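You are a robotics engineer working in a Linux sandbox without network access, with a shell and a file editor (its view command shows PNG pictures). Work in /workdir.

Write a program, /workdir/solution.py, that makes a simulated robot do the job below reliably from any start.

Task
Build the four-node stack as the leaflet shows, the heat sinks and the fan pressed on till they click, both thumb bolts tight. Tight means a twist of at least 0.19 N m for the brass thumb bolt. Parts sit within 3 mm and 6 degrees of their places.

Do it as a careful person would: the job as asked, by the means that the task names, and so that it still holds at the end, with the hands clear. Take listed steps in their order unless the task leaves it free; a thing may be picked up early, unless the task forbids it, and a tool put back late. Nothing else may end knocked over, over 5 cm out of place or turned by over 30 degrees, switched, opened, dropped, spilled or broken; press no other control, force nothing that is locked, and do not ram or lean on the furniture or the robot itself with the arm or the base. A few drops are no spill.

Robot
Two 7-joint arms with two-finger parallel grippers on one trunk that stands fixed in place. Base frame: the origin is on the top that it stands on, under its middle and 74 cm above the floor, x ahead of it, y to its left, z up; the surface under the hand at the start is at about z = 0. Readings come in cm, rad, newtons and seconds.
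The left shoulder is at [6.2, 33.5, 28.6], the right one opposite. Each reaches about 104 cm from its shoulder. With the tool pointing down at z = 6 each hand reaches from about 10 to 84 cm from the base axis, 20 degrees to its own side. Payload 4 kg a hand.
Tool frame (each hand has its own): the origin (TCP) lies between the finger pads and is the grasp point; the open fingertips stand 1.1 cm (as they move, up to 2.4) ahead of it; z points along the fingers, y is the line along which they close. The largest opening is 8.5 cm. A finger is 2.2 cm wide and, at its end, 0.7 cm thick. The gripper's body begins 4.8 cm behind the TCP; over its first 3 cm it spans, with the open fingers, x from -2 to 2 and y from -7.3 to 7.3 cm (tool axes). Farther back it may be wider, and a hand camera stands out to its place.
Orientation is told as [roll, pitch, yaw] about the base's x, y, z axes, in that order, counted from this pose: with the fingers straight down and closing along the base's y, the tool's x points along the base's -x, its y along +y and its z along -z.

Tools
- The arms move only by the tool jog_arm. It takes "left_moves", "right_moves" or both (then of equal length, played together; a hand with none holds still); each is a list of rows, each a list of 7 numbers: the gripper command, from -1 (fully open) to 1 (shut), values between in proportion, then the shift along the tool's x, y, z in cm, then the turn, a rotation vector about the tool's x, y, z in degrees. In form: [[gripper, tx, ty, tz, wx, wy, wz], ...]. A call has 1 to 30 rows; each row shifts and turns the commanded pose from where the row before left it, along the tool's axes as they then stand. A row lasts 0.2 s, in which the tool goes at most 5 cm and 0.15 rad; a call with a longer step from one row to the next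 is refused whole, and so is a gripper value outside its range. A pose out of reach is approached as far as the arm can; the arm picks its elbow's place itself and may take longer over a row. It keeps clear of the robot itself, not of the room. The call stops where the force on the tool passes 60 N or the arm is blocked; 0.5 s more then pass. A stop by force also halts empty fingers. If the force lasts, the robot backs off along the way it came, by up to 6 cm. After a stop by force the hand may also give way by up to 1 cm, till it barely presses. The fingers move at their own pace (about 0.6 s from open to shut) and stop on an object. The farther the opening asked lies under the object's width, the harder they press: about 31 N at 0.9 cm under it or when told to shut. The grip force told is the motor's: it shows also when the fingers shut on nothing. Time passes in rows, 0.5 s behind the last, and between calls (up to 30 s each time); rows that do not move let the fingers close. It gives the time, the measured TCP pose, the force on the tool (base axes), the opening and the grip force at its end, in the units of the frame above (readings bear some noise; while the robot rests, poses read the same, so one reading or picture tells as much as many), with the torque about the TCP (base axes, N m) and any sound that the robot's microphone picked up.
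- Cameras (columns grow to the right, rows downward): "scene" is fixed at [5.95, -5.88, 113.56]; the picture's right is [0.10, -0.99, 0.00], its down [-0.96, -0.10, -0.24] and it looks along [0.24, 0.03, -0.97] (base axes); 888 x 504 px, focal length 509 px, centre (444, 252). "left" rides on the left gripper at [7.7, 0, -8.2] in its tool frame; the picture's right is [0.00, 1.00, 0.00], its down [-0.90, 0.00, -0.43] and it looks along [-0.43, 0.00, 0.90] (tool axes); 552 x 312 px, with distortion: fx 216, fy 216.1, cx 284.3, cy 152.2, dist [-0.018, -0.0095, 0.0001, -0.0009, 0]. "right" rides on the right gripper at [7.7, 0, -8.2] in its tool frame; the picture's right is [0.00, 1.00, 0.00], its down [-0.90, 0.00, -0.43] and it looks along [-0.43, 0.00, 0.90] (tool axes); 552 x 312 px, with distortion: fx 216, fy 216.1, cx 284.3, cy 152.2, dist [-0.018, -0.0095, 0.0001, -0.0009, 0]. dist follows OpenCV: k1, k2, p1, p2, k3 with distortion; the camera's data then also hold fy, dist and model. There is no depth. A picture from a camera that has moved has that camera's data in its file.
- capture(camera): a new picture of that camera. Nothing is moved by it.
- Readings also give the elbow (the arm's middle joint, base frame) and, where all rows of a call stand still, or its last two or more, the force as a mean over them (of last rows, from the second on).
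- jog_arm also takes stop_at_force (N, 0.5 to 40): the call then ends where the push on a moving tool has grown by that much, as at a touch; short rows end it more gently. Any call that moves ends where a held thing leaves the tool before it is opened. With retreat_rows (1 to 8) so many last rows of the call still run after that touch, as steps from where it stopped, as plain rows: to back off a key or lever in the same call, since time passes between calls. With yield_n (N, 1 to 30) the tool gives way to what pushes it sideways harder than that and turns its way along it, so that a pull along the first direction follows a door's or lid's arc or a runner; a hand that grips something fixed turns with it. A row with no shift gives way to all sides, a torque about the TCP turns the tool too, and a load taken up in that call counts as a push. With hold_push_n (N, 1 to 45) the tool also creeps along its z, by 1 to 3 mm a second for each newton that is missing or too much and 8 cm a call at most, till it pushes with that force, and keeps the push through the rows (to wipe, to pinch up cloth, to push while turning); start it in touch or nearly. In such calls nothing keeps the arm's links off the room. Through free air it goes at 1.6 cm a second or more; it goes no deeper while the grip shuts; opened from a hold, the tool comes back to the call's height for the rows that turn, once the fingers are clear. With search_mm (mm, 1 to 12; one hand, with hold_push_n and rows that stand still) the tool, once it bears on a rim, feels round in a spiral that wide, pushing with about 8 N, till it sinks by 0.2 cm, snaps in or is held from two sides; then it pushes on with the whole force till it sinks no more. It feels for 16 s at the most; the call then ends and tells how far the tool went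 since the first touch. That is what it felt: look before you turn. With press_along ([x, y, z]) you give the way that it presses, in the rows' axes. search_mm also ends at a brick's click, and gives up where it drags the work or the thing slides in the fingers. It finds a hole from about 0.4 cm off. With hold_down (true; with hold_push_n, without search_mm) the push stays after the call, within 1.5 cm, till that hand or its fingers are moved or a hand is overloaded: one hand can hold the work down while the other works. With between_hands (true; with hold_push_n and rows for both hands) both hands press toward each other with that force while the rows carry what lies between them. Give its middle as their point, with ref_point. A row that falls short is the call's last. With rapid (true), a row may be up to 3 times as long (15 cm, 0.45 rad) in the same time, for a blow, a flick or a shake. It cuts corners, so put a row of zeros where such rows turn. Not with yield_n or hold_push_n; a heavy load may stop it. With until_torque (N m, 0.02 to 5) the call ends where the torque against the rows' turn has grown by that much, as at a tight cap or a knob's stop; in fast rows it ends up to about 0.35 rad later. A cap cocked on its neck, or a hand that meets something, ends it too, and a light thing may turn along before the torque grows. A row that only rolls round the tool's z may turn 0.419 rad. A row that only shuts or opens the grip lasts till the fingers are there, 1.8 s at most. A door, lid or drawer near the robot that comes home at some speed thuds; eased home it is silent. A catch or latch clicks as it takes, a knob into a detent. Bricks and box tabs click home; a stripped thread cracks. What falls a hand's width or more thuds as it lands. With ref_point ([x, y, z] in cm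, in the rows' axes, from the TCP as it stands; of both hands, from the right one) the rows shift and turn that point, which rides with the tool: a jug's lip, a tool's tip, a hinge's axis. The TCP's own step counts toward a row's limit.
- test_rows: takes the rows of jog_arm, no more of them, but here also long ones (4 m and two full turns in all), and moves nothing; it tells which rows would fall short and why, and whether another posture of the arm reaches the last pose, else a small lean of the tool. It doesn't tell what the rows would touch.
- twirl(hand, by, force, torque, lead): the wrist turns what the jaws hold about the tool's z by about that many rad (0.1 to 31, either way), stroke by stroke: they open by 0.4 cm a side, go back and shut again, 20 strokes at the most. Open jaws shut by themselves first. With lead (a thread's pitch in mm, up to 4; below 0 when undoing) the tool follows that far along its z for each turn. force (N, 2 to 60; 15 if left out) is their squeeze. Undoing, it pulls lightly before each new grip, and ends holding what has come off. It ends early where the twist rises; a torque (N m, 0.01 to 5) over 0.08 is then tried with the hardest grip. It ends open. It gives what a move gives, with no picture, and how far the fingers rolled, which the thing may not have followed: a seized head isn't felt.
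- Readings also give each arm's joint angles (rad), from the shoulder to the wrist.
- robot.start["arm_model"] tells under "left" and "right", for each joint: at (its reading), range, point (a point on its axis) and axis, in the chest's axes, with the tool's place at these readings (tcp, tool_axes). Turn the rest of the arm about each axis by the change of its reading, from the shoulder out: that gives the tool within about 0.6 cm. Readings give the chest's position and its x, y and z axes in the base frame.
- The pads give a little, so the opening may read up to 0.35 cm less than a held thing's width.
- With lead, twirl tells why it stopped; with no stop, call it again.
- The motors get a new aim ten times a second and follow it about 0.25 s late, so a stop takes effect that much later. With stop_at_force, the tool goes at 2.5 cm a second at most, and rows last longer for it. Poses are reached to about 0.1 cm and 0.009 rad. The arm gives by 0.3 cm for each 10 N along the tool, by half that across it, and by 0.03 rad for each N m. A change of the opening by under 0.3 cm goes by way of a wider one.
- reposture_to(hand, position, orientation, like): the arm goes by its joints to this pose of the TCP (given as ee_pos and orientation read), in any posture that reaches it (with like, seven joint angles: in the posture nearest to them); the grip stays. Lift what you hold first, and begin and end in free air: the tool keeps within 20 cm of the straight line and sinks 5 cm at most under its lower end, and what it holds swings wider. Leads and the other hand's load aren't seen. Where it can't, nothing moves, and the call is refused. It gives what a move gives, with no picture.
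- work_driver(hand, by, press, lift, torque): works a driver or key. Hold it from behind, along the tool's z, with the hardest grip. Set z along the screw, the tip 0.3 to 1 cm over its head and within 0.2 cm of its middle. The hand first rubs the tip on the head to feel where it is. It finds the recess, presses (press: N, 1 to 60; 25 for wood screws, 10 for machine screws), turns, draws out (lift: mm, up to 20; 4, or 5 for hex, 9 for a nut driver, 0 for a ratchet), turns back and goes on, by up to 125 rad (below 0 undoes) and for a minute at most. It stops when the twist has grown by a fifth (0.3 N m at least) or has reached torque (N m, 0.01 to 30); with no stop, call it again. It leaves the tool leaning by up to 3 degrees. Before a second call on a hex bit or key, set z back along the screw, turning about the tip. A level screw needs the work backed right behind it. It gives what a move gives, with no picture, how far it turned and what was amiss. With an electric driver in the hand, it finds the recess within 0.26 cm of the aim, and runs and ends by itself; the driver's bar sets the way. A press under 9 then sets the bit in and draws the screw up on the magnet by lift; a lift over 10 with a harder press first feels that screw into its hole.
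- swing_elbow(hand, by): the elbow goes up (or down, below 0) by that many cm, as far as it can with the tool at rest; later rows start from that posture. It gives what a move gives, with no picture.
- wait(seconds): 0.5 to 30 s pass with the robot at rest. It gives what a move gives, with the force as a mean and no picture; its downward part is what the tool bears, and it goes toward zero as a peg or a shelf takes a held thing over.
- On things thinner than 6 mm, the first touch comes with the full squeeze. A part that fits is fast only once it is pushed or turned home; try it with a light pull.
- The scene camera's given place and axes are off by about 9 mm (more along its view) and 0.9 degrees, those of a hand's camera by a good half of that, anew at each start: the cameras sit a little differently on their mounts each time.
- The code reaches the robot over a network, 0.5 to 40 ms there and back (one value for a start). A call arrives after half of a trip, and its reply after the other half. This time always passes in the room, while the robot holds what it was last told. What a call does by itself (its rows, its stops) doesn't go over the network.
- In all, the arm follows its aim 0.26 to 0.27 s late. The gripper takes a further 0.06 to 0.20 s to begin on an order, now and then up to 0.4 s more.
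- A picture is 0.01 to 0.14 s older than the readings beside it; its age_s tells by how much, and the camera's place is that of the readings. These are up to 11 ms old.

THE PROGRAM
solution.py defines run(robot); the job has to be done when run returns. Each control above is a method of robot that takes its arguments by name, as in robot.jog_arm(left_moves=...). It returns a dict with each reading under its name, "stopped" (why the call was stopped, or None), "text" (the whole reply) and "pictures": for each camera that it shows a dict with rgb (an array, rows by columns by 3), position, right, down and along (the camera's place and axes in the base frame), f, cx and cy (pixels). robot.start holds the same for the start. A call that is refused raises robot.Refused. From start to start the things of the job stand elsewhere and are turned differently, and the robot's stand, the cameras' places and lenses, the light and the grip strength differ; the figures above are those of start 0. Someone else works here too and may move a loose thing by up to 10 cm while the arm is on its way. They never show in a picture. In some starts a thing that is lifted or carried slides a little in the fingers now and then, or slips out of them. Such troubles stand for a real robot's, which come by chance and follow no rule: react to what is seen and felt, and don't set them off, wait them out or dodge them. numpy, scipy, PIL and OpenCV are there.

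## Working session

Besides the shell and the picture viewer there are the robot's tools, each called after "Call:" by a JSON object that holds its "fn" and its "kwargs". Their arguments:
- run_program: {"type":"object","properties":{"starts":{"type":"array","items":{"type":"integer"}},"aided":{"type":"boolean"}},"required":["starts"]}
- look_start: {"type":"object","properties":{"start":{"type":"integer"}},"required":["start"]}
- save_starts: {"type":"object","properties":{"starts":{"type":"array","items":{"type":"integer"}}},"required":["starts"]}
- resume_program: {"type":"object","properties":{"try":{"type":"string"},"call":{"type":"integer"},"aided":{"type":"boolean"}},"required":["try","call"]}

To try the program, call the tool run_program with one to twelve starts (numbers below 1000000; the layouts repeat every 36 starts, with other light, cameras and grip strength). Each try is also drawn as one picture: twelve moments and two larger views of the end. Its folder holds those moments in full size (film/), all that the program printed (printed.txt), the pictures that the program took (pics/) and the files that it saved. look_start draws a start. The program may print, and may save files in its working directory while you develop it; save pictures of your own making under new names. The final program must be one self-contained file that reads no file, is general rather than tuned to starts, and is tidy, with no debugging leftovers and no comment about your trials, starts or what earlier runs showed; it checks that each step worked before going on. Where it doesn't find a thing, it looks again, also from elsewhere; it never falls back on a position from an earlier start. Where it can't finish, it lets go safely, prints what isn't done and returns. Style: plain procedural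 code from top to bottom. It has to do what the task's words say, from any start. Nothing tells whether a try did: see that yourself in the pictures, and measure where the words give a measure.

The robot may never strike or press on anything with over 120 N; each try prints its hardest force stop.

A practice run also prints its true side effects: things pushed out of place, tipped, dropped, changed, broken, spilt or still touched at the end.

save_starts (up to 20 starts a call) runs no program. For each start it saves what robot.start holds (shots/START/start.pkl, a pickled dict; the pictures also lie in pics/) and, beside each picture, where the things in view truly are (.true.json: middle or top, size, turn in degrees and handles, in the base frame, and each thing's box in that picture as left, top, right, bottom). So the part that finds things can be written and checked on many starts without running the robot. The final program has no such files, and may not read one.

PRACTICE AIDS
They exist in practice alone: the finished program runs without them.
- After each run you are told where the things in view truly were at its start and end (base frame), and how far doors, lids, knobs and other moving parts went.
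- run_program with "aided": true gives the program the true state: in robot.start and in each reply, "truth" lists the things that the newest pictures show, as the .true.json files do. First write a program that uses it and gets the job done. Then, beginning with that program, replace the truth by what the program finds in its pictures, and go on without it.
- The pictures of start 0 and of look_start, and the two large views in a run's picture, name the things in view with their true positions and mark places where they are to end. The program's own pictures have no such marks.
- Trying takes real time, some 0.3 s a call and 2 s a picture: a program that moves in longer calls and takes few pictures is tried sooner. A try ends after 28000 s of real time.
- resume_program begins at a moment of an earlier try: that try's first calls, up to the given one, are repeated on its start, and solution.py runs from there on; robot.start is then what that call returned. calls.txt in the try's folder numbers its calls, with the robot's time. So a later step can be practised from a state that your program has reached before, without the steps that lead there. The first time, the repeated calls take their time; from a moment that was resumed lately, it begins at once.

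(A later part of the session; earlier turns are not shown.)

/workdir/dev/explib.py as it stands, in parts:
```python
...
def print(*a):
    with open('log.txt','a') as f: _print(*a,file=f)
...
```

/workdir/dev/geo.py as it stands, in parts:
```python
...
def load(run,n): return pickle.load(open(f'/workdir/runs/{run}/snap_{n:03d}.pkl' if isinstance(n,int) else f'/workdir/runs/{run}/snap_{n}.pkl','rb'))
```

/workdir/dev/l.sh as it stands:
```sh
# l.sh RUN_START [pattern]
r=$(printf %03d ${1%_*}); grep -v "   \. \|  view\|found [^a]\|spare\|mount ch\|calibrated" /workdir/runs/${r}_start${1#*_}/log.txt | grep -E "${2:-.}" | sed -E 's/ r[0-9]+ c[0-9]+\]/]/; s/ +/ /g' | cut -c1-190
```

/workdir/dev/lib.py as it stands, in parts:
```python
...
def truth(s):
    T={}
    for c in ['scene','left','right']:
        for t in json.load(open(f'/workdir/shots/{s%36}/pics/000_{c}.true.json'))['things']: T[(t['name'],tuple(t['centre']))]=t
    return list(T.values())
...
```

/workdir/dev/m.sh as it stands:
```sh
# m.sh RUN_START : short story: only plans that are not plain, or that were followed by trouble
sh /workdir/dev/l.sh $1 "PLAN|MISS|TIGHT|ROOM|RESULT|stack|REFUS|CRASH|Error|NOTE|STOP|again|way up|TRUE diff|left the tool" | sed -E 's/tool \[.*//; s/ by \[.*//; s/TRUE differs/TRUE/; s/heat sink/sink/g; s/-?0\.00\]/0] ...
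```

Call:
{"fn": "run_program", "kwargs": {"starts": [430,360,362,365,368,370,375,379,381,386,389,392]}}

```text
start 430: the program ran to its end; ended at 1680 s after 810 calls; force stops 0; side effects: none; picture: runs/036_start430/film.png
truly, at the start (base frame, cm): stack base middle [21.0, -22.1, 1.0], turned 70.0 degrees; blue deck middle [40.1, 11.8, 1.7], turned -94.0 degrees; node board middle [25.8, -37.4, 2.4], turned -90.0 degrees; silver drive middle [46.2, -30.5, 1.6], turned 0.0 degrees; green deck middle [22.0, -4.2, 1.7], turned -87.0 degrees; node board middle [21.6, -49.3, 2.2], turned 101.0 degrees; silver drive middle [46.2, -34.5, 1.6], turned 0.0 degrees; yellow deck middle [11.3, 14.7, 1.7], turned 95.0 degrees; node board middle [36.4, -38.2, 2.4], turned 15.0 degrees; silver drive middle [57.9, -57.7, 1.1], turned 74.0 degrees; red deck middle [40.0, -3.4, 1.7], turned -91.0 degrees; node board middle [38.1, -20.5, 1.6], turned 30.0 degrees; silver drive middle [46.2, -42.5, 1.6], turned 0.0 degrees; white roof middle [44.8, -18.2, 0.6], turned 80.0 degrees; black heat sink middle [15.4, -35.3, 0.7], turned -148.0 degrees; black heat sink middle [22.6, -59.4, 0.7], turned 10.0 degrees
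truly, at the end (base frame, cm): stack base middle [25.6, -20.5, 1.0], turned 77.0 degrees; blue deck middle [25.6, -20.5, 3.1], turned 77.0 degrees; green deck middle [25.6, -20.5, 5.9], turned 77.0 degrees; node board middle [27.2, -20.9, 11.4], turned 77.0 degrees; yellow deck middle [25.6, -20.5, 8.7], turned 77.0 degrees; red deck middle [25.6, -20.5, 11.5], turned 77.0 degrees; white roof middle [25.6, -20.5, 13.1], turned 77.0 degrees; roof fan middle [25.6, -20.5, 13.9], turned -103.0 degrees; brass thumb bolt middle [31.1, -16.3, 8.1], turned 50.0 degrees; brass thumb bolt middle [20.1, -24.6, 8.1], turned 50.0 degrees
The stack is built and both bolts are tight.

start 360: the program ran to its end; ended at 1315 s after 632 calls; force stops 0; side effects: none; picture: runs/036_start360/film.png
truly, at the start (base frame, cm): stack base middle [25.5, -1.1, 1.0], turned -4.0 degrees; blue deck middle [41.5, 30.1, 1.7], turned -88.0 degrees; node board middle [16.6, -17.8, 0.8], turned -35.0 degrees; silver drive middle [34.0, 11.9, 1.1], turned 71.0 degrees; green deck middle [16.3, 16.5, 1.7], turned -101.0 degrees; node board middle [22.5, -35.2, 2.2], turned 114.0 degrees; silver drive middle [40.6, -19.6, 1.1], turned -90.0 degrees; yellow deck middle [26.5, 31.4, 1.7], turned -90.0 degrees; node board middle [34.2, -39.3, 0.8], turned -12.0 degrees; silver drive middle [47.7, -18.6, 1.6], turned 3.0 degrees; red deck middle [45.6, 14.6, 1.7], turned 179.0 degrees; node board middle [31.5, -19.3, 2.4], turned -37.0 degrees; silver drive middle [46.0, -35.3, 1.1], turned -102.0 degrees; white roof middle [43.9, 1.0, 0.6], turned -94.0 degrees; black heat sink middle [59.8, -28.7, 0.7], turned 47.0 degrees; black heat sink middle [68.5, -29.0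, 0.7], turned -88.0 degrees
truly, at the end (base frame, cm): stack base middle [25.6, -1.1, 1.0], turned -4.0 degrees; blue deck middle [25.6, -1.0, 3.1], turned -4.0 degrees; silver drive middle [25.8, 2.9, 2.8], turned -4.0 degrees; green deck middle [25.5, -1.0, 5.9], turned -4.0 degrees; node board middle [25.4, -2.7, 11.4], turned -4.0 degrees; silver drive middle [25.7, 2.9, 5.6], turned 176.0 degrees; yellow deck middle [25.5, -1.0, 8.7], turned -4.0 degrees; silver drive middle [25.7, 2.9, 8.4], turned -4.0 degrees; red deck middle [25.5, -1.0, 11.5], turned -4.0 degrees; silver drive middle [25.7, 2.9, 11.2], turned 176.0 degrees; white roof middle [25.5, -1.0, 13.1], turned -4.0 degrees; black heat sink middle [24.2, -2.6, 11.6], turned 176.0 degrees; roof fan middle [25.5, -1.0, 13.9], turned -4.0 degrees; brass thumb bolt middle [20.6, 3.7, 8.1], turned -68.0 degrees; brass thumb bolt middle [30.5, -5.8, 8.1], turned -66.0 degrees
The stack is built and both bolts are tight.

start 362: the program ran to its end; ended at 1650 s after 783 calls; force stops 0; side effects: none; picture: runs/036_start362/film.png
truly, at the start (base frame, cm): stack base middle [20.9, -45.0, 1.0], turned -104.0 degrees; blue deck middle [34.5, -12.2, 1.7], turned -90.0 degrees; node board middle [18.2, -64.4, 2.4], turned -89.0 degrees; silver drive middle [32.5, -48.0, 1.1], turned 91.0 degrees; green deck middle [23.6, -28.7, 1.7], turned -89.0 degrees; node board middle [19.5, -81.5, 1.8], turned 87.0 degrees; silver drive middle [64.7, -76.5, 1.1], turned -124.0 degrees; yellow deck middle [7.2, -13.3, 1.7], turned -28.0 degrees; node board middle [30.9, -61.9, 2.4], turned 77.0 degrees; silver drive middle [36.4, -87.2, 1.1], turned -3.0 degrees; red deck middle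 [38.0, -30.5, 1.7], turned -89.0 degrees; node board middle [37.5, -79.2, 2.3], turned 136.0 degrees; silver drive middle [41.3, -64.1, 1.6], turned -176.0 degrees; white roof middle [40.1, -46.2, 0.6], turned -93.0 degrees; black heat sink middle [26.9, -86.0, 0.7], turned 36.0 degrees; black heat sink middle [41.0, -79.0, 0.7], turned -146.0 degrees
truly, at the end (base frame, cm): stack base middle [20.9, -45.0, 1.0], turned -104.0 degrees; blue deck middle [21.0, -45.0, 3.1], turned -104.0 degrees; node board middle [19.3, -44.7, 3.0], turned -104.0 degrees; silver drive middle [24.8, -46.1, 5.6], turned -104.0 degrees; green deck middle [21.0, -45.0, 5.9], turned -104.0 degrees; yellow deck middle [21.0, -45.0, 8.7], turned -104.0 degrees; node board middle [19.4, -44.7, 8.6], turned -104.0 degrees; red deck middle [21.0, -45.0, 11.5], turned -104.0 degrees; white roof middle [21.0, -45.0, 13.1], turned -104.0 degrees; black heat sink middle [19.7, -43.5, 3.2], turned 76.0 degrees; roof fan middle [21.0, -45.0, 13.9], turned -104.0 degrees; brass thumb bolt middle [26.6, -41.0, 8.1], turned -115.0 degrees; brass thumb bolt middle [15.3, -48.9, 8.1], turned -110.0 degrees
The stack is built and both bolts are tight.

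start 365: the program ran to its end; ended at 1305 s after 626 calls; force stops 0; side effects: none; picture: runs/036_start365/film.png
truly, at the start (base frame, cm): stack base middle [23.6, -0.9, 1.0], turned 45.0 degrees; blue deck middle [43.0, 31.3, 1.7], turned -88.0 degrees; node board middle [20.5, -38.0, 0.8], turned 153.0 degrees; silver drive middle [46.2, -10.5, 1.6], turned 0.0 degrees; green deck middle [26.1, 17.2, 1.7], turned -101.0 degrees; node board middle [15.9, -18.6, 0.8], turned 70.0 degrees; silver drive middle [46.2, -14.5, 1.6], turned 0.0 degrees; yellow deck middle [25.7, 31.8, 1.7], turned -91.0 degrees; node board middle [39.8, 3.1, 1.7], turned -146.0 degrees; silver drive middle [46.2, -18.5, 1.6], turned 0.0 degrees; red deck middle [40.6, 16.7, 1.7], turned -87.0 degrees; node board middle [28.3, -25.6, 2.2], turned -179.0 degrees; silver drive middle [46.2, -22.5, 1.6], turned 0.0 degrees; white roof middle [44.9, -0.4, 0.6], turned -99.0 degrees; black heat sink middle [30.6, -39.5, 0.7], turned 135.0 degrees; black heat sink middle [46.8, -41.2, 0.7], turned 167.0 degrees
truly, at the end (base frame, cm): stack base middle [23.6, -0.9, 1.0], turned 45.0 degrees; blue deck middle [23.6, -0.9, 3.1], turned 45.0 degrees; green deck middle [23.6, -0.9, 5.9], turned 45.0 degrees; yellow deck middle [23.6, -0.9, 8.7], turned 45.0 degrees; red deck middle [23.6, -0.9, 11.5], turned 45.0 degrees; white roof middle [23.6, -0.9, 13.1], turned 45.0 degrees; black heat sink middle [24.0, -3.0, 11.6], turned 45.0 degrees; roof fan middle [23.6, -0.9, 13.9], turned -135.0 degrees; brass thumb bolt middle [16.7, -1.5, 8.1], turned 45.0 degrees; brass thumb bolt middle [30.4, -0.4, 8.1], turned 45.0 degrees
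The stack is built and both bolts are tight.

start 368: the program ran to its end; ended at 1546 s after 751 calls; force stops 0; side effects: none; picture: runs/036_start368/film.png
truly, at the start (base frame, cm): stack base middle [29.9, -0.1, 1.0], turned -84.0 degrees; blue deck middle [44.3, 30.7, 1.7], turned -92.0 degrees; node board middle [17.3, 0.6, 0.8], turned -100.0 degrees; silver drive middle [45.5, -11.4, 1.6], turned 4.0 degrees; green deck middle [12.1, 15.0, 1.7], turned -57.0 degrees; node board middle [17.4, -27.8, 2.3], turned 105.0 degrees; silver drive middle [45.8, -15.4, 1.6], turned 4.0 degrees; yellow deck middle [28.8, 22.7, 1.7], turned -98.0 degrees; node board middle [45.3, -0.3, 1.9], turned -160.0 degrees; silver drive middle [28.6, -38.5, 1.1], turned -139.0 degrees; red deck middle [42.3, 15.4, 1.7], turned -88.0 degrees; node board middle [44.6, -36.9, 0.8], turned -152.0 degrees; silver drive middle [46.3, -23.3, 1.6], turned 4.0 degrees; white roof middle [44.7, 0.5, 0.6], turned -92.0 degrees; black heat sink middle [16.2, -23.2, 0.7], turned -173.0 degrees; black heat sink middle [50.0, -29.5, 0.7], turned 37.0 degrees
truly, at the end (base frame, cm): stack base middle [29.9, -0.1, 1.0], turned -84.0 degrees; blue deck middle [29.8, -0.1, 3.1], turned -84.0 degrees; green deck middle [29.8, -0.1, 5.9], turned -84.0 degrees; node board middle [28.1, -0.3, 11.4], turned -84.0 degrees; yellow deck middle [29.8, -0.1, 8.7], turned -84.0 degrees; red deck middle [29.8, -0.1, 11.5], turned -84.0 degrees; white roof middle [29.8, -0.1, 13.1], turned -84.0 degrees; black heat sink middle [28.0, 1.0, 11.6], turned 97.0 degrees; roof fan middle [29.8, -0.1, 13.9], turned -173.0 degrees; brass thumb bolt middle [33.7, 5.6, 8.1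], turned -96.0 degrees; brass thumb bolt middle [26.0, -5.9, 8.1], turned -101.0 degrees
The stack is built and both bolts are tight.

start 370: the program ran to its end; ended at 1505 s after 718 calls; force stops 0; side effects: none; picture: runs/036_start370/film.png
truly, at the start (base frame, cm): stack base middle [25.5, -28.8, 1.0], turned -86.0 degrees; blue deck middle [40.3, 2.2, 1.7], turned -80.0 degrees; node board middle [13.5, -42.5, 2.0], turned -162.0 degrees; silver drive middle [46.3, -39.2, 1.6], turned 9.0 degrees; green deck middle [25.3, -12.9, 1.7], turned -94.0 degrees; node board middle [19.4, -55.9, 2.6], turned 31.0 degrees; silver drive middle [46.9, -43.2, 1.6], turned 9.0 degrees; yellow deck middle [13.8, 3.8, 1.7], turned -115.0 degrees; node board middle [27.7, -45.8, 2.4], turned 11.0 degrees; silver drive middle [47.6, -47.1, 1.6], turned 9.0 degrees; red deck middle [44.0, -13.2, 1.7], turned -91.0 degrees; node board middle [44.1, -64.8, 1.5], turned 126.0 degrees; silver drive middle [33.6, -69.5, 1.1], turned -12.0 degrees; white roof middle [44.3, -28.5, 0.6], turned -13.0 degrees; black heat sink middle [38.0, -63.2, 0.7], turned -152.0 degrees; black heat sink middle [46.4, -61.3, 0.7], turned -148.0 degrees
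truly, at the end (base frame, cm): stack base middle [27.3, -27.2, 1.0], turned -90.0 degrees; yellow deck middle [27.4, -27.3, 8.7], turned -90.0 degrees; red deck middle [27.4, -27.2, 11.5], turned -90.0 degrees; node board middle [25.7, -27.3, 11.4], turned -90.0 degrees; white roof middle [27.3, -27.2, 13.1], turned -90.0 degrees; black heat sink middle [25.7, -26.0, 11.6], turned 91.0 degrees; roof fan middle [27.3, -27.2, 13.9], turned 0.0 degrees; brass thumb bolt middle [31.7, -22.0, 8.1], turned -106.0 degrees; brass thumb bolt middle [22.8, -32.4, 8.1], turned -125.0 degrees
The stack is built and both bolts are tight.

start 375: the program ran to its end; ended at 1292 s after 627 calls; force stops 0; side effects: none; picture: runs/036_start375/film.png
truly, at the start (base frame, cm): stack base middle [30.8, -38.4, 1.0], turned -89.0 degrees; blue deck middle [40.5, -8.2, 1.7], turned -95.0 degrees; node board middle [30.6, -54.5, 2.6], turned -121.0 degrees; silver drive middle [53.3, -81.3, 1.1], turned 51.0 degrees; green deck middle [29.1, -22.9, 1.7], turned -92.0 degrees; node board middle [15.7, -48.2, 0.8], turned -40.0 degrees; silver drive middle [47.4, -53.5, 1.6], turned 4.0 degrees; yellow deck middle [18.4, -5.8, 1.7], turned -83.0 degrees; node board middle [42.5, -39.3, 1.9], turned -89.0 degrees; silver drive middle [49.6, -71.8, 1.1], turned -106.0 degrees; red deck middle [41.7, -23.2, 1.7], turned -88.0 degrees; node board middle [30.9, -78.2, 1.2], turned 57.0 degrees; white roof middle [44.7, -39.5, 0.6], turned -92.0 degrees; black heat sink middle [36.2, -80.2, 0.7], turned -73.0 degrees; black heat sink middle [43.8, -72.4, 0.7], turned -4.0 degrees; black heat sink middle [64.3, -72.6, 0.7], turned 102.0 degrees
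truly, at the end (base frame, cm): stack base middle [30.8, -38.4, 1.0], turned -89.0 degrees; blue deck middle [30.8, -38.4, 3.1], turned -89.0 degrees; node board middle [29.2, -38.5, 11.4], turned -89.0 degrees; silver drive middle [34.8, -38.4, 11.2], turned -89.0 degrees; green deck middle [30.8, -38.4, 5.9], turned -89.0 degrees; node board middle [29.2, -38.5, 5.8], turned -89.0 degrees; silver drive middle [34.8, -38.4, 5.6], turned -90.0 degrees; yellow deck middle [30.8, -38.4, 8.7], turned -89.0 degrees; node board middle [29.2, -38.4, 3.0], turned -89.0 degrees; silver drive middle [34.8, -38.3, 8.4], turned 91.0 degrees; red deck middle [30.8, -38.4, 11.5], turned -89.0 degrees; node board middle [29.2, -38.5, 8.6], turned -89.0 degrees; silver drive middle [34.7, -38.4, 2.8], turned -89.0 degrees; white roof middle [30.8, -38.4, 13.1], turned -89.0 degrees; black heat sink middle [29.2, -37.2, 6.0], turned 91.0 degrees; black heat sink middle [29.2, -37.2, 11.6], turned -89.0 degrees
The stack is built and both bolts are tight.

start 379: the program ran to its end; ended at 1647 s after 732 calls; force stops 0; side effects: none; picture: runs/036_start379/film.png
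truly, at the start (base frame, cm): stack base middle [20.4, -45.0, 1.0], turned -73.0 degrees; blue deck middle [31.1, -12.4, 1.7], turned -87.0 degrees; node board middle [17.2, -75.9, 2.4], turned 9.0 degrees; silver drive middle [41.2, -55.5, 1.6], turned 0.0 degrees; green deck middle [21.8, -28.5, 1.7], turned -92.0 degrees; node board middle [39.4, -75.2, 0.8], turned -27.0 degrees; silver drive middle [41.2, -59.5, 1.6], turned 0.0 degrees; yellow deck middle [2.2, -15.8, 1.7], turned -5.0 degrees; node board middle [6.6, -73.3, 2.2], turned -125.0 degrees; silver drive middle [59.1, -76.1, 1.1], turned -112.0 degrees; red deck middle [42.4, -26.7, 1.7], turned -91.0 degrees; node board middle [40.2, -43.8, 1.9], turned 102.0 degrees; silver drive middle [41.2, -67.5, 1.6], turned 0.0 degrees; white roof middle [38.6, -42.8, 0.6], turned -63.0 degrees; black heat sink middle [26.6, -86.4, 0.7], turned 39.0 degrees; black heat sink middle [55.4, -84.2, 0.7], turned -163.0 degrees
truly, at the end (base frame, cm): stack base middle [20.3, -45.1, 1.0], turned -73.0 degrees; blue deck middle [20.3, -45.1, 3.1], turned -72.0 degrees; node board middle [18.8, -45.7, 8.6], turned -72.0 degrees; silver drive middle [24.0, -43.9, 2.8], turned -72.0 degrees; green deck middle [20.3, -45.1, 5.9], turned -72.0 degrees; node board middle [18.8, -45.7, 11.4], turned -72.0 degrees; silver drive middle [24.1, -43.9, 5.6], turned -72.0 degrees; yellow deck middle [20.3, -45.1, 8.7], turned -72.0 degrees; node board middle [18.8, -45.6, 5.8], turned -72.0 degrees; red deck middle [20.4, -45.1, 11.5], turned -72.0 degrees; node board middle [18.8, -45.6, 3.0], turned -72.0 degrees; silver drive middle [24.1, -43.9, 8.4], turned -72.0 degrees; white roof middle [20.3, -45.1, 13.1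], turned -72.0 degrees; black heat sink middle [18.4, -44.5, 6.0], turned -72.0 degrees; black heat sink middle [18.4, -44.5, 8.8], turned -73.0 degrees; black heat sink middle [18.4, -44.5, 11.6], turned 108.0 degrees
The stack is built and both bolts are tight.

start 381: the program ran to its end; ended at 2091 s after 1044 calls; force stops 0; side effects: none; picture: runs/036_start381/film.png
truly, at the start (base frame, cm): stack base middle [24.6, -18.5, 1.0], turned -94.0 degrees; blue deck middle [35.5, 11.6, 1.7], turned -88.0 degrees; node board middle [11.7, -49.1, 0.8], turned 27.0 degrees; silver drive middle [41.9, -29.2, 1.6], turned -1.0 degrees; green deck middle [18.7, -2.6, 1.7], turned -89.0 degrees; node board middle [18.3, -60.0, 0.8], turned 23.0 degrees; silver drive middle [61.9, -43.7, 1.1], turned 163.0 degrees; yellow deck middle [17.2, 12.2, 1.7], turned -93.0 degrees; node board middle [23.8, -33.7, 2.4], turned -23.0 degrees; silver drive middle [41.7, -37.2, 1.6], turned -1.0 degrees; red deck middle [39.6, -4.8, 1.7], turned 84.0 degrees; node board middle [11.9, -19.3, 0.8], turned 71.0 degrees; silver drive middle [63.8, -49.8, 1.1], turned -137.0 degrees; white roof middle [39.4, -19.8, 0.6], turned -5.0 degrees; black heat sink middle [39.2, -62.7, 0.7], turned 151.0 degrees; black heat sink middle [54.9, -49.7, 0.7], turned 44.0 degrees
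truly, at the end (base frame, cm): stack base middle [24.4, -18.7, 1.0], turned -95.0 degrees; blue deck middle [24.5, -18.7, 3.1], turned -95.0 degrees; green deck middle [24.5, -18.7, 5.9], turned -95.0 degrees; node board middle [22.8, -18.7, 11.4], turned -94.0 degrees; yellow deck middle [24.5, -18.7, 8.7], turned -95.0 degrees; red deck middle [24.5, -18.7, 11.5], turned -95.0 degrees; white roof middle [24.5, -18.7, 13.1], turned -95.0 degrees; black heat sink middle [22.9, -17.4, 11.6], turned 85.0 degrees; roof fan middle [24.5, -18.7, 13.9], turned 175.0 degrees; brass thumb bolt middle [29.3, -13.8, 8.1], turned -164.0 degrees; brass thumb bolt middle [19.6, -23.5, 8.1], turned -94.0 degrees
The stack is built and both bolts are tight.

start 386: the program ran to its end; ended at 1350 s after 661 calls; force stops 0; side effects: none; picture: runs/036_start386/film.png
truly, at the start (base frame, cm): stack base middle [22.6, -8.1, 1.0], turned 88.0 degrees; blue deck middle [44.2, 25.5, 1.7], turned -64.0 degrees; node board middle [17.6, -37.4, 0.8], turned 76.0 degrees; silver drive middle [44.7, -13.9, 1.6], turned 6.0 degrees; green deck middle [16.9, 9.4, 1.7], turned 127.0 degrees; node board middle [30.3, -26.8, 2.2], turned -6.0 degrees; silver drive middle [62.0, -30.5, 1.1], turned 171.0 degrees; yellow deck middle [26.6, 28.0, 1.7], turned -94.0 degrees; node board middle [39.1, -4.7, 1.9], turned -89.0 degrees; silver drive middle [69.6, -34.4, 1.1], turned -70.0 degrees; red deck middle [40.6, 9.3, 1.7], turned 166.0 degrees; node board middle [44.0, -39.6, 0.8], turned 105.0 degrees; silver drive middle [45.9, -25.8, 1.6], turned 6.0 degrees; white roof middle [44.1, -4.5, 0.6], turned -179.0 degrees; black heat sink middle [30.9,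 -43.2, 0.7], turned -80.0 degrees; black heat sink middle [62.8, -37.4, 0.7], turned -54.0 degrees
truly, at the end (base frame, cm): stack base middle [22.6, -8.1, 1.0], turned 88.0 degrees; blue deck middle [22.5, -8.1, 3.1], turned 88.0 degrees; silver drive middle [18.6, -8.0, 5.6], turned 88.0 degrees; green deck middle [22.5, -8.1, 5.9], turned 88.0 degrees; silver drive middle [18.7, -8.0, 11.2], turned 88.0 degrees; yellow deck middle [22.5, -8.1, 8.7], turned 88.0 degrees; silver drive middle [18.7, -8.0, 8.4], turned -92.0 degrees; red deck middle [22.5, -8.1, 11.5], turned 88.0 degrees; silver drive middle [18.6, -7.9, 2.8], turned 88.0 degrees; white roof middle [22.5, -8.1, 13.1], turned 88.0 degrees; roof fan middle [22.5, -8.1, 13.9], turned 178.0 degrees; brass thumb bolt middle [17.9, -13.2, 8.1], turned 107.0 degrees; brass thumb bolt middle [27.2, -3.0, 8.1], turned 106.0 degrees
The stack is built and both bolts are tight.

start 389: the program ran to its end; ended at 3357 s after 1510 calls; force stops 0; side effects: none; picture: runs/036_start389/film.png
truly, at the start (base frame, cm): stack base middle [28.7, -6.0, 1.0], turned -90.0 degrees; blue deck middle [45.2, 27.1, 1.7], turned -94.0 degrees; node board middle [28.3, -43.1, 2.3], turned -73.0 degrees; silver drive middle [15.5, -10.7, 1.1], turned -26.0 degrees; green deck middle [27.1, 10.0, 1.7], turned -9.0 degrees; node board middle [19.0, -37.3, 2.8], turned -74.0 degrees; silver drive middle [44.7, -12.9, 1.1], turned -1.0 degrees; yellow deck middle [17.6, 26.2, 1.7], turned -87.0 degrees; node board middle [32.3, -18.8, 1.9], turned -3.0 degrees; silver drive middle [46.2, -23.5, 1.6], turned 0.0 degrees; red deck middle [40.9, 10.3, 1.7], turned -88.0 degrees; node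 board middle [44.7, -30.5, 2.1], turned 56.0 degrees; silver drive middle [44.5, -41.3, 1.1], turned 64.0 degrees; white roof middle [44.7, -4.5, 0.6], turned -92.0 degrees; black heat sink middle [38.0, -45.3, 0.7], turned -166.0 degrees; black heat sink middle [61.1, -40.9, 0.7], turned -175.0 degrees
truly, at the end (base frame, cm): stack base middle [28.7, -6.0, 1.0], turned -90.0 degrees; blue deck middle [28.7, -6.0, 3.1], turned -90.0 degrees; green deck middle [28.6, -6.0, 5.9], turned -90.0 degrees; node board middle [27.0, -6.0, 11.4], turned -90.0 degrees; silver drive middle [32.6, -5.9, 11.2], turned 90.0 degrees; yellow deck middle [28.6, -6.0, 8.7], turned -90.0 degrees; red deck middle [28.6, -5.9, 11.5], turned -90.0 degrees; white roof middle [44.7, -4.5, 0.6], turned -92.0 degrees; black heat sink middle [57.7, -32.4, 0.7], turned 165.0 degrees; roof fan middle [66.9, 23.8, 1.0], turned 4.0 degrees; brass thumb bolt middle [12.8, 16.8, 0.8], turned -106.0 degrees; brass thumb bolt middle [29.7, 21.8, 0.8], turned -66.0 degrees
Not done: fit the heat sink, fit the roof, fit the fan, fit the bolt, fit the bolt, tighten a bolt, tighten a bolt

start 392: the program ran to its end; ended at 1531 s after 707 calls; force stops 0; side effects: none; picture: runs/036_start392/film.png
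truly, at the start (base frame, cm): stack base middle [20.3, 0.9, 1.0], turned -10.0 degrees; blue deck middle [45.7, 32.7, 1.7], turned 80.0 degrees; node board middle [45.7, -40.6, 1.5], turned -6.0 degrees; silver drive middle [67.8, -28.5, 1.1], turned -148.0 degrees; green deck middle [22.8, 15.8, 1.7], turned -174.0 degrees; node board middle [34.5, -14.9, 2.6], turned -81.0 degrees; silver drive middle [46.3, -13.4, 1.6], turned -4.0 degrees; yellow deck middle [26.0, 31.6, 1.7], turned -168.0 degrees; node board middle [17.5, -18.8, 0.8], turned 92.0 degrees; silver drive middle [46.1, -17.4, 1.6], turned -4.0 degrees; red deck middle [42.2, 17.6, 1.7], turned -85.0 degrees; node board middle [40.2, 4.0, 1.9], turned 42.0 degrees; silver drive middle [44.9, -29.2, 1.1], turned -60.0 degrees; white roof middle [44.7, 0.5, 0.6], turned -92.0 degrees; black heat sink middle [61.9, -39.2, 0.7], turned -133.0 degrees; black heat sink middle [34.5, -38.5, 0.7], turned -117.0 degrees
truly, at the end (base frame, cm): stack base middle [20.4, 0.9, 1.0], turned -9.0 degrees; blue deck middle [20.3, 0.8, 3.1], turned -9.0 degrees; node board middle [20.1, -0.9, 11.4], turned -9.0 degrees; green deck middle [20.3, 0.8, 5.9], turned -9.0 degrees; yellow deck middle [20.3, 0.8, 8.7], turned -9.0 degrees; red deck middle [20.3, 0.8, 11.5], turned -9.0 degrees; white roof middle [20.3, 0.8, 13.1], turned -9.0 degrees; black heat sink middle [18.8, -0.7, 11.6], turned -9.0 degrees; roof fan middle [20.3, 0.8, 13.9], turned -9.0 degrees; brass thumb bolt middle [15.9, 6.1, 8.1], turned -34.0 degrees; brass thumb bolt middle [24.9, -4.3, 8.1], turned -28.0 degrees
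The stack is built and both bolts are tight.
```

View /workdir/runs/036_start389/film.png

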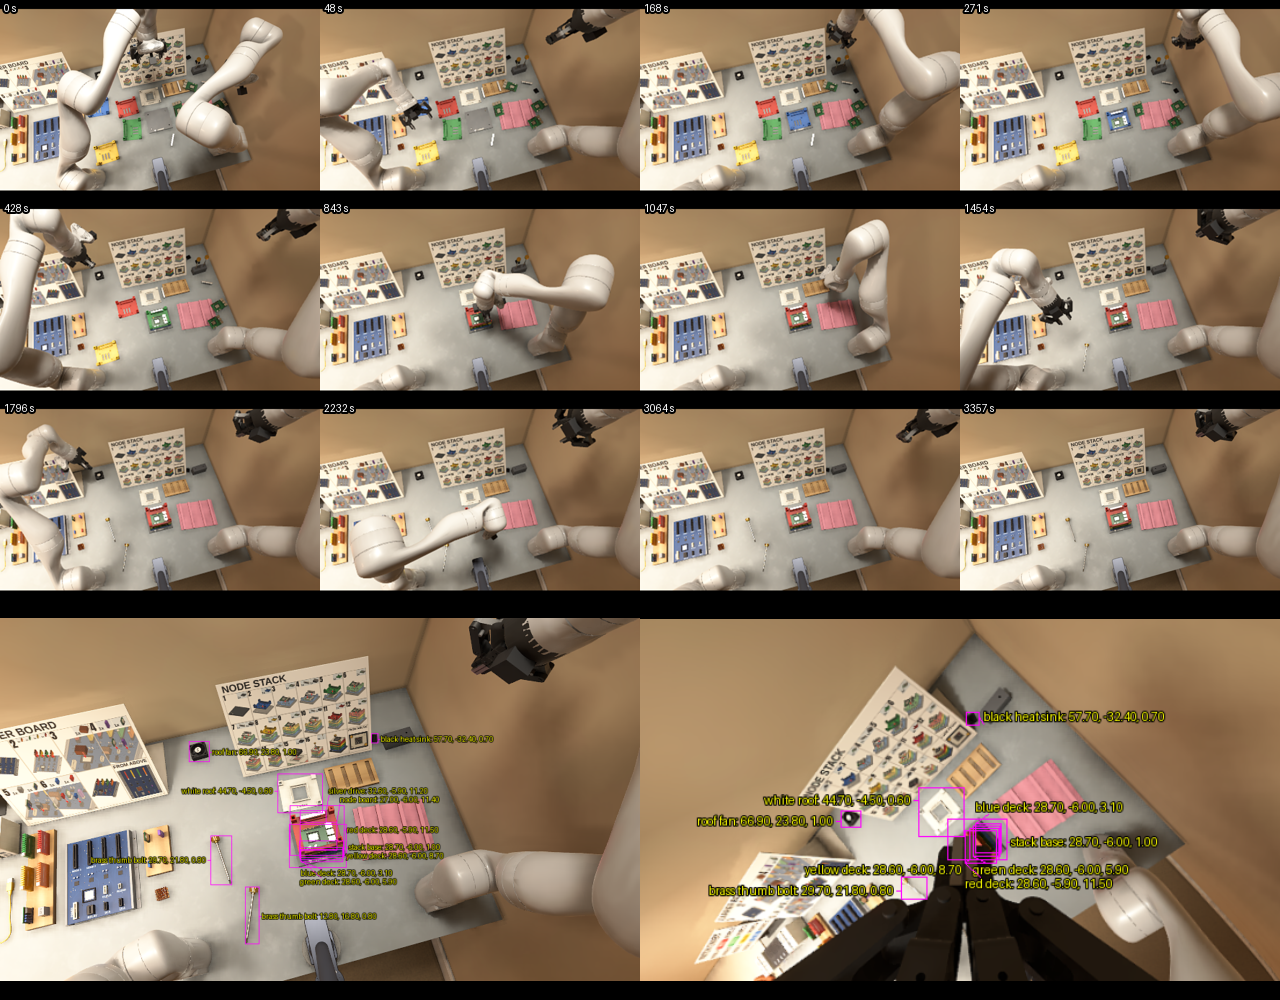

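View /workdir/runs/036_start381/film.png

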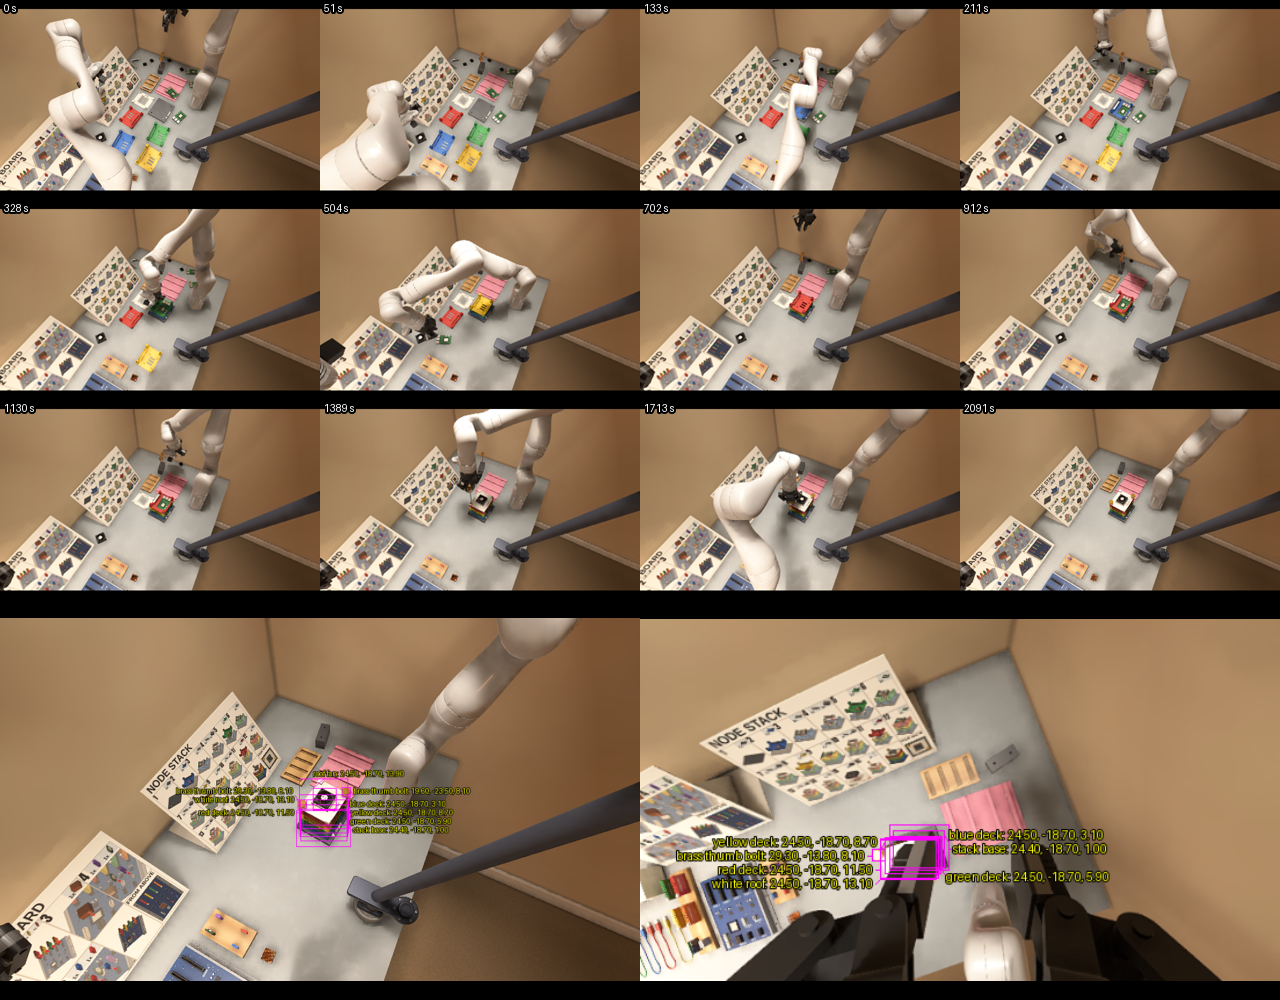

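```bash
cd /workdir && ls runs/036_start389 runs/036_start389/pics | head -20; ls runs/036_start389/pics | wc -l; head -5 runs/036_start389/calls.txt; cat $(ls runs/036_start389/pics/*.json | tail -1); cat dev/resume.py; cat dev/trace.py
```

```text
runs/036_start389:
calls.txt
film
film.png
pics
printed.txt
solution.py

runs/036_start389/pics:
000_left.json
000_left.png
000_right.json
000_right.png
000_scene.json
000_scene.png
008_right.json
008_right.png
011_right.json
011_right.png
015_right.json
704
1 3.2 s reposture_to
2 5.3 s reposture_to
3 10.2 s reposture_to
4 12.5 s reposture_to
5 13.5 s wait
{"position": [30.6, -44.45, 28.62], "right": [-0.9365, -0.1703, -0.3066], "down": [-0.2913, 0.8646, 0.4095], "along": [0.1953, 0.4727, -0.8593], "f": 216.0, "cx": 284.3, "cy": 152.2, "fy": 216.1, "dist": [-0.018, -0.0095, 0.0001, -0.0009, 0], "model": "radial", "age_s": 0.04}
def restore(robot, tr, calls):
    import glob, pickle
    build_plate_models();build_part_models(); build_fixture_models(); build_grasps()
    for f in sorted(glob.glob(f'/workdir/runs/{tr}/v*.pkl')):
        d=pickle.load(open(f,'rb'))
        if d['calls']==calls: break
    else: raise Exception('no such view')
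    ARMS.update(d['arms']);THINGS[:]=d['things'];STACK[:]=d['stack'];STATE.update(d['state']);STATE.update(robot=robot)
    for a in ARMS.values():
        if a['load']: a['load']['pose']=d['view']['tool']@a['load']['in hand']
    return d['view']


# ---- development tracing
import pickle as _pk, time as _tm, traceback as _tb
_CAP=globals().get('_CAP',3200); _T0=_tm.time(); _N={'calls':0,'view':0}
def LOG(*a):
    with open('log.txt','a') as f:
        with np.printoptions(precision=2,suppress=True,linewidth=250): print(f"[{_N['calls']} {STATE.get('reply',{}).get('time_s',0):.0f}s r{_tm.time()-_T0:.0f} c{_tm.process_time():.0f}]",*a,file=f)
class _Spy:
    def __init__(s,r): s.r=r; s.start=r.start; s.Refused=r.Refused
    def __getattr__(s,n):
        def f(**k):
            if STATE['reply']['time_s']>_CAP: raise SystemError('time cap')
            try: r=getattr(s.r,n)(**k)
            except s.Refused as e: LOG('REFUSED',n,str(e)[:200],k.get('position'),k.get('like')); raise
            _N['calls']+=1
            if n not in('capture','wait','test_rows'):
                h=k.get('hand') or ('left' if 'left_moves' in k else 'right')
                ex=[l[:230] for l in r['text'].split('\n') if not l.startswith(('left_','right_','time_s','chest','left joints','right joints'))]
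                ex=['TOUCH' if 'as much as was asked' in e else e for e in ex]
                dq=f" dq={abs(np.array(k['like'])-r[h+'_joint angles']).max():.2f}" if 'like' in k else ''
                LOG('  .',n[:5],h[0],np.array(r[h+'_ee_pos']),np.degrees(r[h+'_orientation']).round(1),'F',np.array(r[h+'_ft_force']),'o',r[h+'_opening'],dq,{a:b for a,b in k.items() if a not in('hand','position','orientation','like','left_moves','right_moves')} or '',*ex)
            if n=='capture' and r.get('truth'): _N['truth']=r['truth']; _truth(r,k['camera'])
            return r
        return f
_NAMES={'stack base':'base','node board':'board','silver drive':'drive','white roof':'roof','black heat sink':'heat sink','brass thumb bolt':'bolt','black fan':'fan'}
_said=set()
def _truth(r,h):
    l=ARMS[h]['load']
    if l: l['pose']=tool_pose(h)@l['in hand']
    for t in r['truth']:
        k=_NAMES.get(t['name'],t['name']); c=[u for u in THINGS if u['kind']==k]
        if not c: continue
        mid=lambda u: apply(u['pose'],[0,0,KNOB_TOP/2]) if k=='bolt' else middle(k,u['pose'])
        u=min(c,key=lambda u:np.linalg.norm(mid(u)-t['centre'])); d=t['centre']-mid(u)
        if u is l and np.linalg.norm(d)<3: LOG('TRUE load',k,'off(tool mm)',d@tool_pose(h)[:3,:3]*10,'tilt',t['tilt'],round(np.degrees(np.arccos(min(u['pose'][2,2],1)))))
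        elif np.linalg.norm(d)>.35 and (k,*t['centre']) not in _said: _said.add((k,*t['centre'])); LOG('TRUE differs',k,t['centre'],t['yaw'],t['tilt'],'by',d)
_mv=make_view
def make_view(hand,picture):
    v=_mv(hand,picture); v['id']=_N['view']; _N['view']+=1
    _pk.dump({'view':v,'stack':STACK,'arms':ARMS,'things':THINGS,'state':{k:(x if k!='reply' else {a:b for a,b in x.items() if a!='pictures'}) for k,x in STATE.items() if k not in('robot','views')},'calls':_N['calls'],'truth':_N.get('truth')},open(f"v{v['id']:03d}.pkl",'wb'))
    LOG('  view',v['id'],hand); return v
_run=run
def run(robot):
    try: _run(_Spy(robot))
    except SystemError as e: LOG('STOP',e)
    except Exception: LOG('CRASH',_tb.format_exc()); raise
    finally: LOG('END')
def DESC(p): return f"[{p[0,3]:.2f} {p[1,3]:.2f} {p[2,3]:.2f}] yaw {np.degrees(np.arctan2(p[1,0],p[0,0])):.1f} tilt {np.degrees(np.arccos(np.clip(p[2,2],-1,1))):.1f}"
```

```bash
cd /workdir && python - <<'E'
exec(open('/workdir/dev/lib.py').read())
for t in truth(29):
    if any(k in t['name'] for k in ('sink','holder','leaflet','bolt')): print(t['name'],t['centre'],t['yaw'])
d='/workdir/runs/036_start389'
T={int(l.split()[0]):(float(l.split()[1]),l.split()[3]) for l in open(d+'/calls.txt') if l[0].isdigit()}
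last=0
for f in sorted(glob.glob(d+'/pics/*.json'),key=lambda f:int(os.path.basename(f).split('_')[0])):
    n=int(os.path.basename(f).split('_')[0]); j=json.load(open(f))
    if not 440<n<960: last=n; continue
    p=np.array(j['position']);a=np.array(j['along'])-0.2*np.array(j['down'])
    print(os.path.basename(f)[:5],T.get(n,(0,))[0],(p-a*p[2]/a[2])[:2].round(0),round(p[2]),'j',sum(T[i][1]=='jog_arm' for i in range(max(last-2,1),n-2)),end=' | '); last=n
E
echo; sh dev/m.sh 30_281 170 | head -30
```

```text
black heat sink [38.0, -45.3, 0.7] -166.0
black heat sink [61.1, -40.9, 0.7] -175.0
447_r 885.3 [19. 17.] 22 j 8 | 451_r 891.6 [19. 18.] 22 j 1 | 454_r 896.6 [20. 18.] 22 j 1 | 458_r 905.0 [23. 12.] 15 j 2 | 465_r 920.5 [ 27. -10.] 26 j 2 | 473_r 940.5 [ 27. -10.] 26 j 0 | 478_r 959.5 [ 48. -13.] 17 j 0 | 485_r 972.7 [33. -5.] 27 j 0 | 492_r 1009.7 [33. -5.] 27 j 1 | 499_r 1023.1 [ 64. -41.] 15 j 4 | 510_r 1046.6 [ 58. -26.] 28 j 0 | 513_r 1072.0 [ 57. -27.] 24 j 0 | 516_r 1081.1 [ 58. -27.] 22 j 1 | 521_r 1087.8 [ 57. -26.] 31 j 0 | 524_r 1093.2 [ 58. -27.] 33 j 0 | 527_r 1099.4 [ 58. -27.] 31 j 3 | 530_r 1109.0 [ 55. -33.] 18 j 1 | 535_r 1116.7 [ 55. -33.] 15 j 0 | 542_r 1131.4 [ 58. -35.] 18 j 0 | 549_r 1168.9 [ 55. -33.] 21 j 0 | 552_r 1175.6 [ 55. -33.] 23 j 1 | 555_r 1178.5 [ 54. -33.] 24 j 0 | 558_r 1183.7 [ 55. -33.] 16 j 0 | 563_r 1194.9 [ 56. -33.] 15 j 4 | 573_l 1213.5 [ 52. -32.] 10 j 0 | 585_r 1257.5 [ 56. -33.] 23 j 0 | 588_r 1262.6 [ 55. -33.] 24 j 1 | 591_r 1266.9 [ 55. -33.] 23 j 0 | 595_r 1276.0 [ 56. -33.] 20 j 3 | 599_r 1283.4 [ 57. -33.] 18 j 1 | 609_l 1304.8 [ 54. -31.] 11 j 0 | 621_r 1335.1 [ 56. -33.] 24 j 0 | 625_r 1341.0 [ 56. -33.] 23 j 0 | 629_r 1374.3 [ 57. -33.] 18 j 1 | 632_r 1378.3 [ 58. -34.] 21 j 0 | 637_r 1388.3 [ 57. -33.] 30 j 3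 | 644_r 1402.0 [ 66. -36.] 18 j 3 | 654_r 1420.1 [ 57. -33.] 24 j 1 | 657_r 1426.2 [ 57. -33.] 23 j 0 | 662_r 1454.0 [ 57. -34.] 21 j 0 | 665_r 1460.0 [ 57. -33.] 32 j 1 | 668_r 1464.0 [ 57. -33.] 34 j 0 | 671_r 1470.0 [ 57. -34.] 30 j 2 | 676_r 1479.0 [ 58. -34.] 17 j 3 | 681_r 1489.3 [ 58. -33.] 24 j 0 | 688_l 1512.9 [ 70. -46.] 33 j 1 | 702_l 1544.7 [16. 20.] 32 j 7 | 705_l 1551.1 [14. 11.] 32 j 0 | 708_l 1555.6 [25. 17.] 32 j 0 | 711_l 1561.1 [25. 15.] 41 j 0 | 715_l 1566.2 [18. 21.] 41 j 0 | 718_l 1580.8 [13. 13.] 41 j 0 | 724_l 1592.4 [ 71. -51.] 33 j 0 | 734_r 1633.3 [ 52. -48.] 32 j 1 | 737_r 1639.0 [ 59. -41.] 33 j 2 | 740_r 1644.6 [ 50. -41.] 33 j 2 | 746_l 1660.0 [ 64. -58.] 33 j 0 | 760_l 1703.6 [30. 25.] 32 j 0 | 763_l 1706.3 [35. 17.] 32 j 0 | 766_l 1709.4 [42. 21.] 32 j 0 | 769_l 1712.7 [42. 21.] 41 j 0 | 772_l 1716.8 [32. 28.] 40 j 0 | 775_l 1719.7 [31. 19.] 41 j 0 | 778_l 1728.4 [27. -2.] 28 j 0 | 781_l 1732.5 [29.  7.] 29 j 0 | 784_l 1737.4 [38.  4.] 29 j 0 | 792_r 1745.4 [ 59. -37.] 15 j 0 | 801_r 1761.0 [ 58. -33.] 22 j 0 | 804_r 1766.2 [ 58. -33.] 24 j 0 | 808_r 1790.3 [ 58. -34.] 23 j 0 | 811_r 1796.1 [ 57. -32.] 16 j 0 | 815_r 1801.0 [ 57. -33.] 18 j 0 | 818_r 1806.9 [ 55. -41.] 29 j 0 | 822_r 1811.3 [ 41. -34.] 30 j 0 | 825_r 1817.2 [ 18. -38.] 27 j 0 | 828_r 1825.9 [ 31. -14.] 29 j 0 | 831_r 1832.5 [ 31. -14.] 29 j 0 | 834_r 1836.3 [ 18. -38.] 29 j 0 | 837_r 1845.1 [ 41. -33.] 27 j 0 | 841_r 1851.1 [ 55. -41.] 29 j 0 | 846_l 1865.1 [19. -2.] 29 j 0 | 849_l 1870.8 [13. 22.] 29 j 0 | 852_l 1876.5 [39. 21.] 30 j 0 | 855_l 1890.5 [58. 26.] 29 j 0 | 858_l 1896.3 [58. 27.] 29 j 0 | 861_l 1902.3 [39. 21.] 29 j 0 | 864_l 1915.6 [13. 22.] 27 j 0 | 867_l 1921.3 [19. -2.] 29 j 0 | 871_l 1926.7 [67. 25.] 22 j 0 | 875_l 1938.1 [67. 24.] 22 j 0 | 878_l 1942.1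 [68. 24.] 19 j 0 | 881_l 1956.1 [67. 24.] 31 j 0 | 884_l 1962.4 [67. 25.] 33 j 0 | 887_l 1966.6 [67. 24.] 33 j 0 | 891_l 1974.5 [67. 25.] 20 j 0 | 894_l 1993.0 [67. 24.] 20 j 0 | 897_l 1995.1 [68. 24.] 16 j 1 | 900_l 1999.3 [ 24. -10.] 32 j 1 | 903_l 2008.8 [22. -1.] 32 j 1 | 906_l 2012.4 [32. -1.] 32 j 0 | 909_l 2018.5 [33. -3.] 41 j 0 | 912_l 2025.1 [24.  0.] 41 j 0 | 915_l 2029.9 [22. -9.] 41 j 0 | 918_l 2032.6 [21. -7.] 29 j 0 | 922_l 2036.0 [26.  1.] 29 j 0 | 925_l 2039.6 [33. -5.] 29 j 0 | 928_l 2044.5 [36. -5.] 25 j 0 | 931_l 2047.7 [33. -8.] 25 j 0 | 934_l 2052.0 [ 35. -10.] 25 j 0 | 937_l 2056.0 [ 35. -10.] 34 j 0 | 940_l 2061.2 [36. -5.] 33 j 0 | 943_l 2067.3 [33. -7.] 34 j 0 | 948_r 2072.8 [ 54. -33.] 19 j 0 | 951_r 2075.8 [ 55. -34.] 20 j 0 | 954_r 2081.4 [ 55. -33.] 19 j 0 | 959_r 2085.6 [ 58. -31.] 16 j 0 | 
[56] ROOM 4.0 30 None
[218] PLAN sink seat right 2.2 [66.04 -36.09 0] y106 
[227] TRUE sink [69.0, -45.0, 0.7] -72.0 0
[227] MISS
[239]   ag sink 13 0.4 [68.98 -44.92 0] y108
[276] PLAN board seat left 2.5 [28.26 -42.97 1.44] y-73 tilt 3.5 
[297] TRUE sink [27.4, -44.9, 0.7] 33.0 0
[327] PLAN sink look left 1.7 [27.42 -44.96 0] y33 
[337]   ag sink 13 0.37 [27.42 -44.98 0] y33
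[343] way up sink 4.53 0.0
[381] PLAN board detour right 6.6 [19.07 -36.92 2.02] y-73 tilt 23.8 to [49.27 15.60 0] y57 
[406] TRUE board [49.5, 15.6, 0.8] 59.0 0
[412]   ag board 13 0.27 [49.50 15.52 0] y59
[451] PLAN sink detour right 5.9 [68.98 -44.92 0] y108 to [50.41 15.92 0] y-160 
[452] MISS
[463]   ag sink 13 0.39 [69.00 -44.93 0] y108
[463] PLAN sink detour right 6.8 [69.00 -44.93 0] y108 to [44.80 -38.73 0] y138 
[481] TRUE sink [44.4, -38.4, 0.7] -41.0 0
[487]   ag sink 13 0.43 [44.36 -38.39 0] y138
[584] TIGHTEN left 150
[660] TIGHTEN left 150
[728] RESULT []
```

```bash
cd /workdir && python - <<'E'
for s in (381,):
    L=[l.split() for l in open(f'/workdir/runs/036_start{s}/calls.txt') if l[0].isdigit()]
    t=0;out=[]
    for l in L:
        if int(l[0])>690: out.append((f"[{l[0]}]" if int(l[0])%20==0 or l[3]=='capture' else '')+(l[3][0] if l[3][0]!='j' else '')+f"{float(l[1])-t:.1f}")
        t=float(l[1])
    print(' '.join(out))
E
```

```text
1.0 0.8 1.7 0.9 0.9 1.7 0.9 0.7 1.8 [700]0.9 0.7 1.8 0.9 0.9 1.4 1.0 0.8 1.7 0.9 0.8 1.7 1.0 0.7 1.8 0.9 0.9 1.7 1.0 0.9 [720]1.7 1.0 0.8 5.2 0.8 0.7 2.9 1.0 0.7 3.1 0.9 0.7 3.3 0.9 0.8 3.3 0.9 0.7 4.1 1.2 [740]0.7 1.5 0.7 0.8 4.3 0.8 0.7 1.7 0.7 0.8 2.3 0.7 0.8 2.6 0.7 0.7 2.5 0.7 0.8 2.8 [760]1.0 2.5 w1.0 [763]c0.0 r1.7 w1.0 [766]c0.1 r4.5 w1.0 [769]c0.1 r0.8 w1.1 [772]c0.0 r4.6 w1.0 [775]c0.0 r5.0 w1.0 [778]c0.0 r5.6 [780]w1.0 [781]c0.0 r6.1 w1.0 [784]c0.0 r4.3 w1.0 [787]c0.0 r14.3 w1.0 [790]c0.0 r4.6 w1.0 [793]c0.0 r8.3 w1.0 [796]c0.0 11.1 r2.5 r2.1 [800]r6.7 r6.8 w1.0 [803]c0.0 3.0 1.1 3.2 r1.8 r3.0 w1.0 [810]c0.0 1.1 6.6 0.9 2.5 w1.0 [816]c0.0 0.9 r2.6 r2.6 [820]r4.3 w1.0 [822]c0.0 3.0 1.1 3.0 r7.3 r1.3 w1.0 [829]c0.0 0.8 6.5 1.2 2.5 w1.0 [835]c0.0 0.8 r2.2 r2.1 r8.2 [840]r8.1 w1.0 [842]c0.0 0.8 1.8 0.7 0.9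 4.4 1.3 4.4 0.9 4.3 1.6 4.3 1.1 4.4 1.5 4.4 1.1 4.4 [860]1.5 4.3 0.9 4.4 1.3 4.4 0.9 4.3 1.5 4.3 1.0 4.3 1.3 4.4 0.9 4.3 1.6 4.3 0.9 4.4 [880]1.3 4.4 0.9 4.3 1.0 4.3 0.9 4.4 0.9 4.3 1.0 2.4 0.9 2.2 1.1 6.7 0.9 1.2 0.9 8.5 [900]1.4 1.5 1.1 0.9 0.9 0.8 1.1 0.9 1.5 0.7 1.1 1.0 1.1 0.8 1.5 w1.0 [916]c0.0 0.8 r1.5 w1.0 [920]c0.0 0.8 1.7 0.8 0.9 2.3 1.4 2.3 1.1 2.6 1.5 2.5 1.1 2.4 1.5 2.4 0.9 2.4 1.4 2.3 [940]1.0 2.5 1.5 2.4 0.9 2.3 1.4 2.4 1.1 2.6 1.5 2.4 0.9 2.4 1.4 2.6 0.9 2.3 1.5 2.3 [960]1.2 2.3 1.9 2.3 1.1 2.4 1.3 2.4 0.9 2.3 1.9 2.3 0.9 2.6 1.9 2.3 1.1 2.4 0.9 2.3 [980]1.2 2.4 0.9 2.4 0.9 2.3 1.0 2.3 0.9 2.4 1.1 2.3 0.9 2.4 1.5 2.4 0.9 2.3 1.4 2.3 [1000]1.2 2.3 0.9 2.4 1.1 2.3 1.2 2.3 0.9 2.4 1.3 2.3 1.2 2.3 1.6 2.3 1.1 2.4 0.9 2.3 [1020]1.0 1.0 0.9 0.7 1.2 7.7 1.5 1.6 0.9 1.1 1.3 1.0 1.1 3.1 0.9 0.9 1.0 4.1 1.4 0.9 [1040]1.6 w1.0 [1042]c0.0 r3.0 r2.9
```

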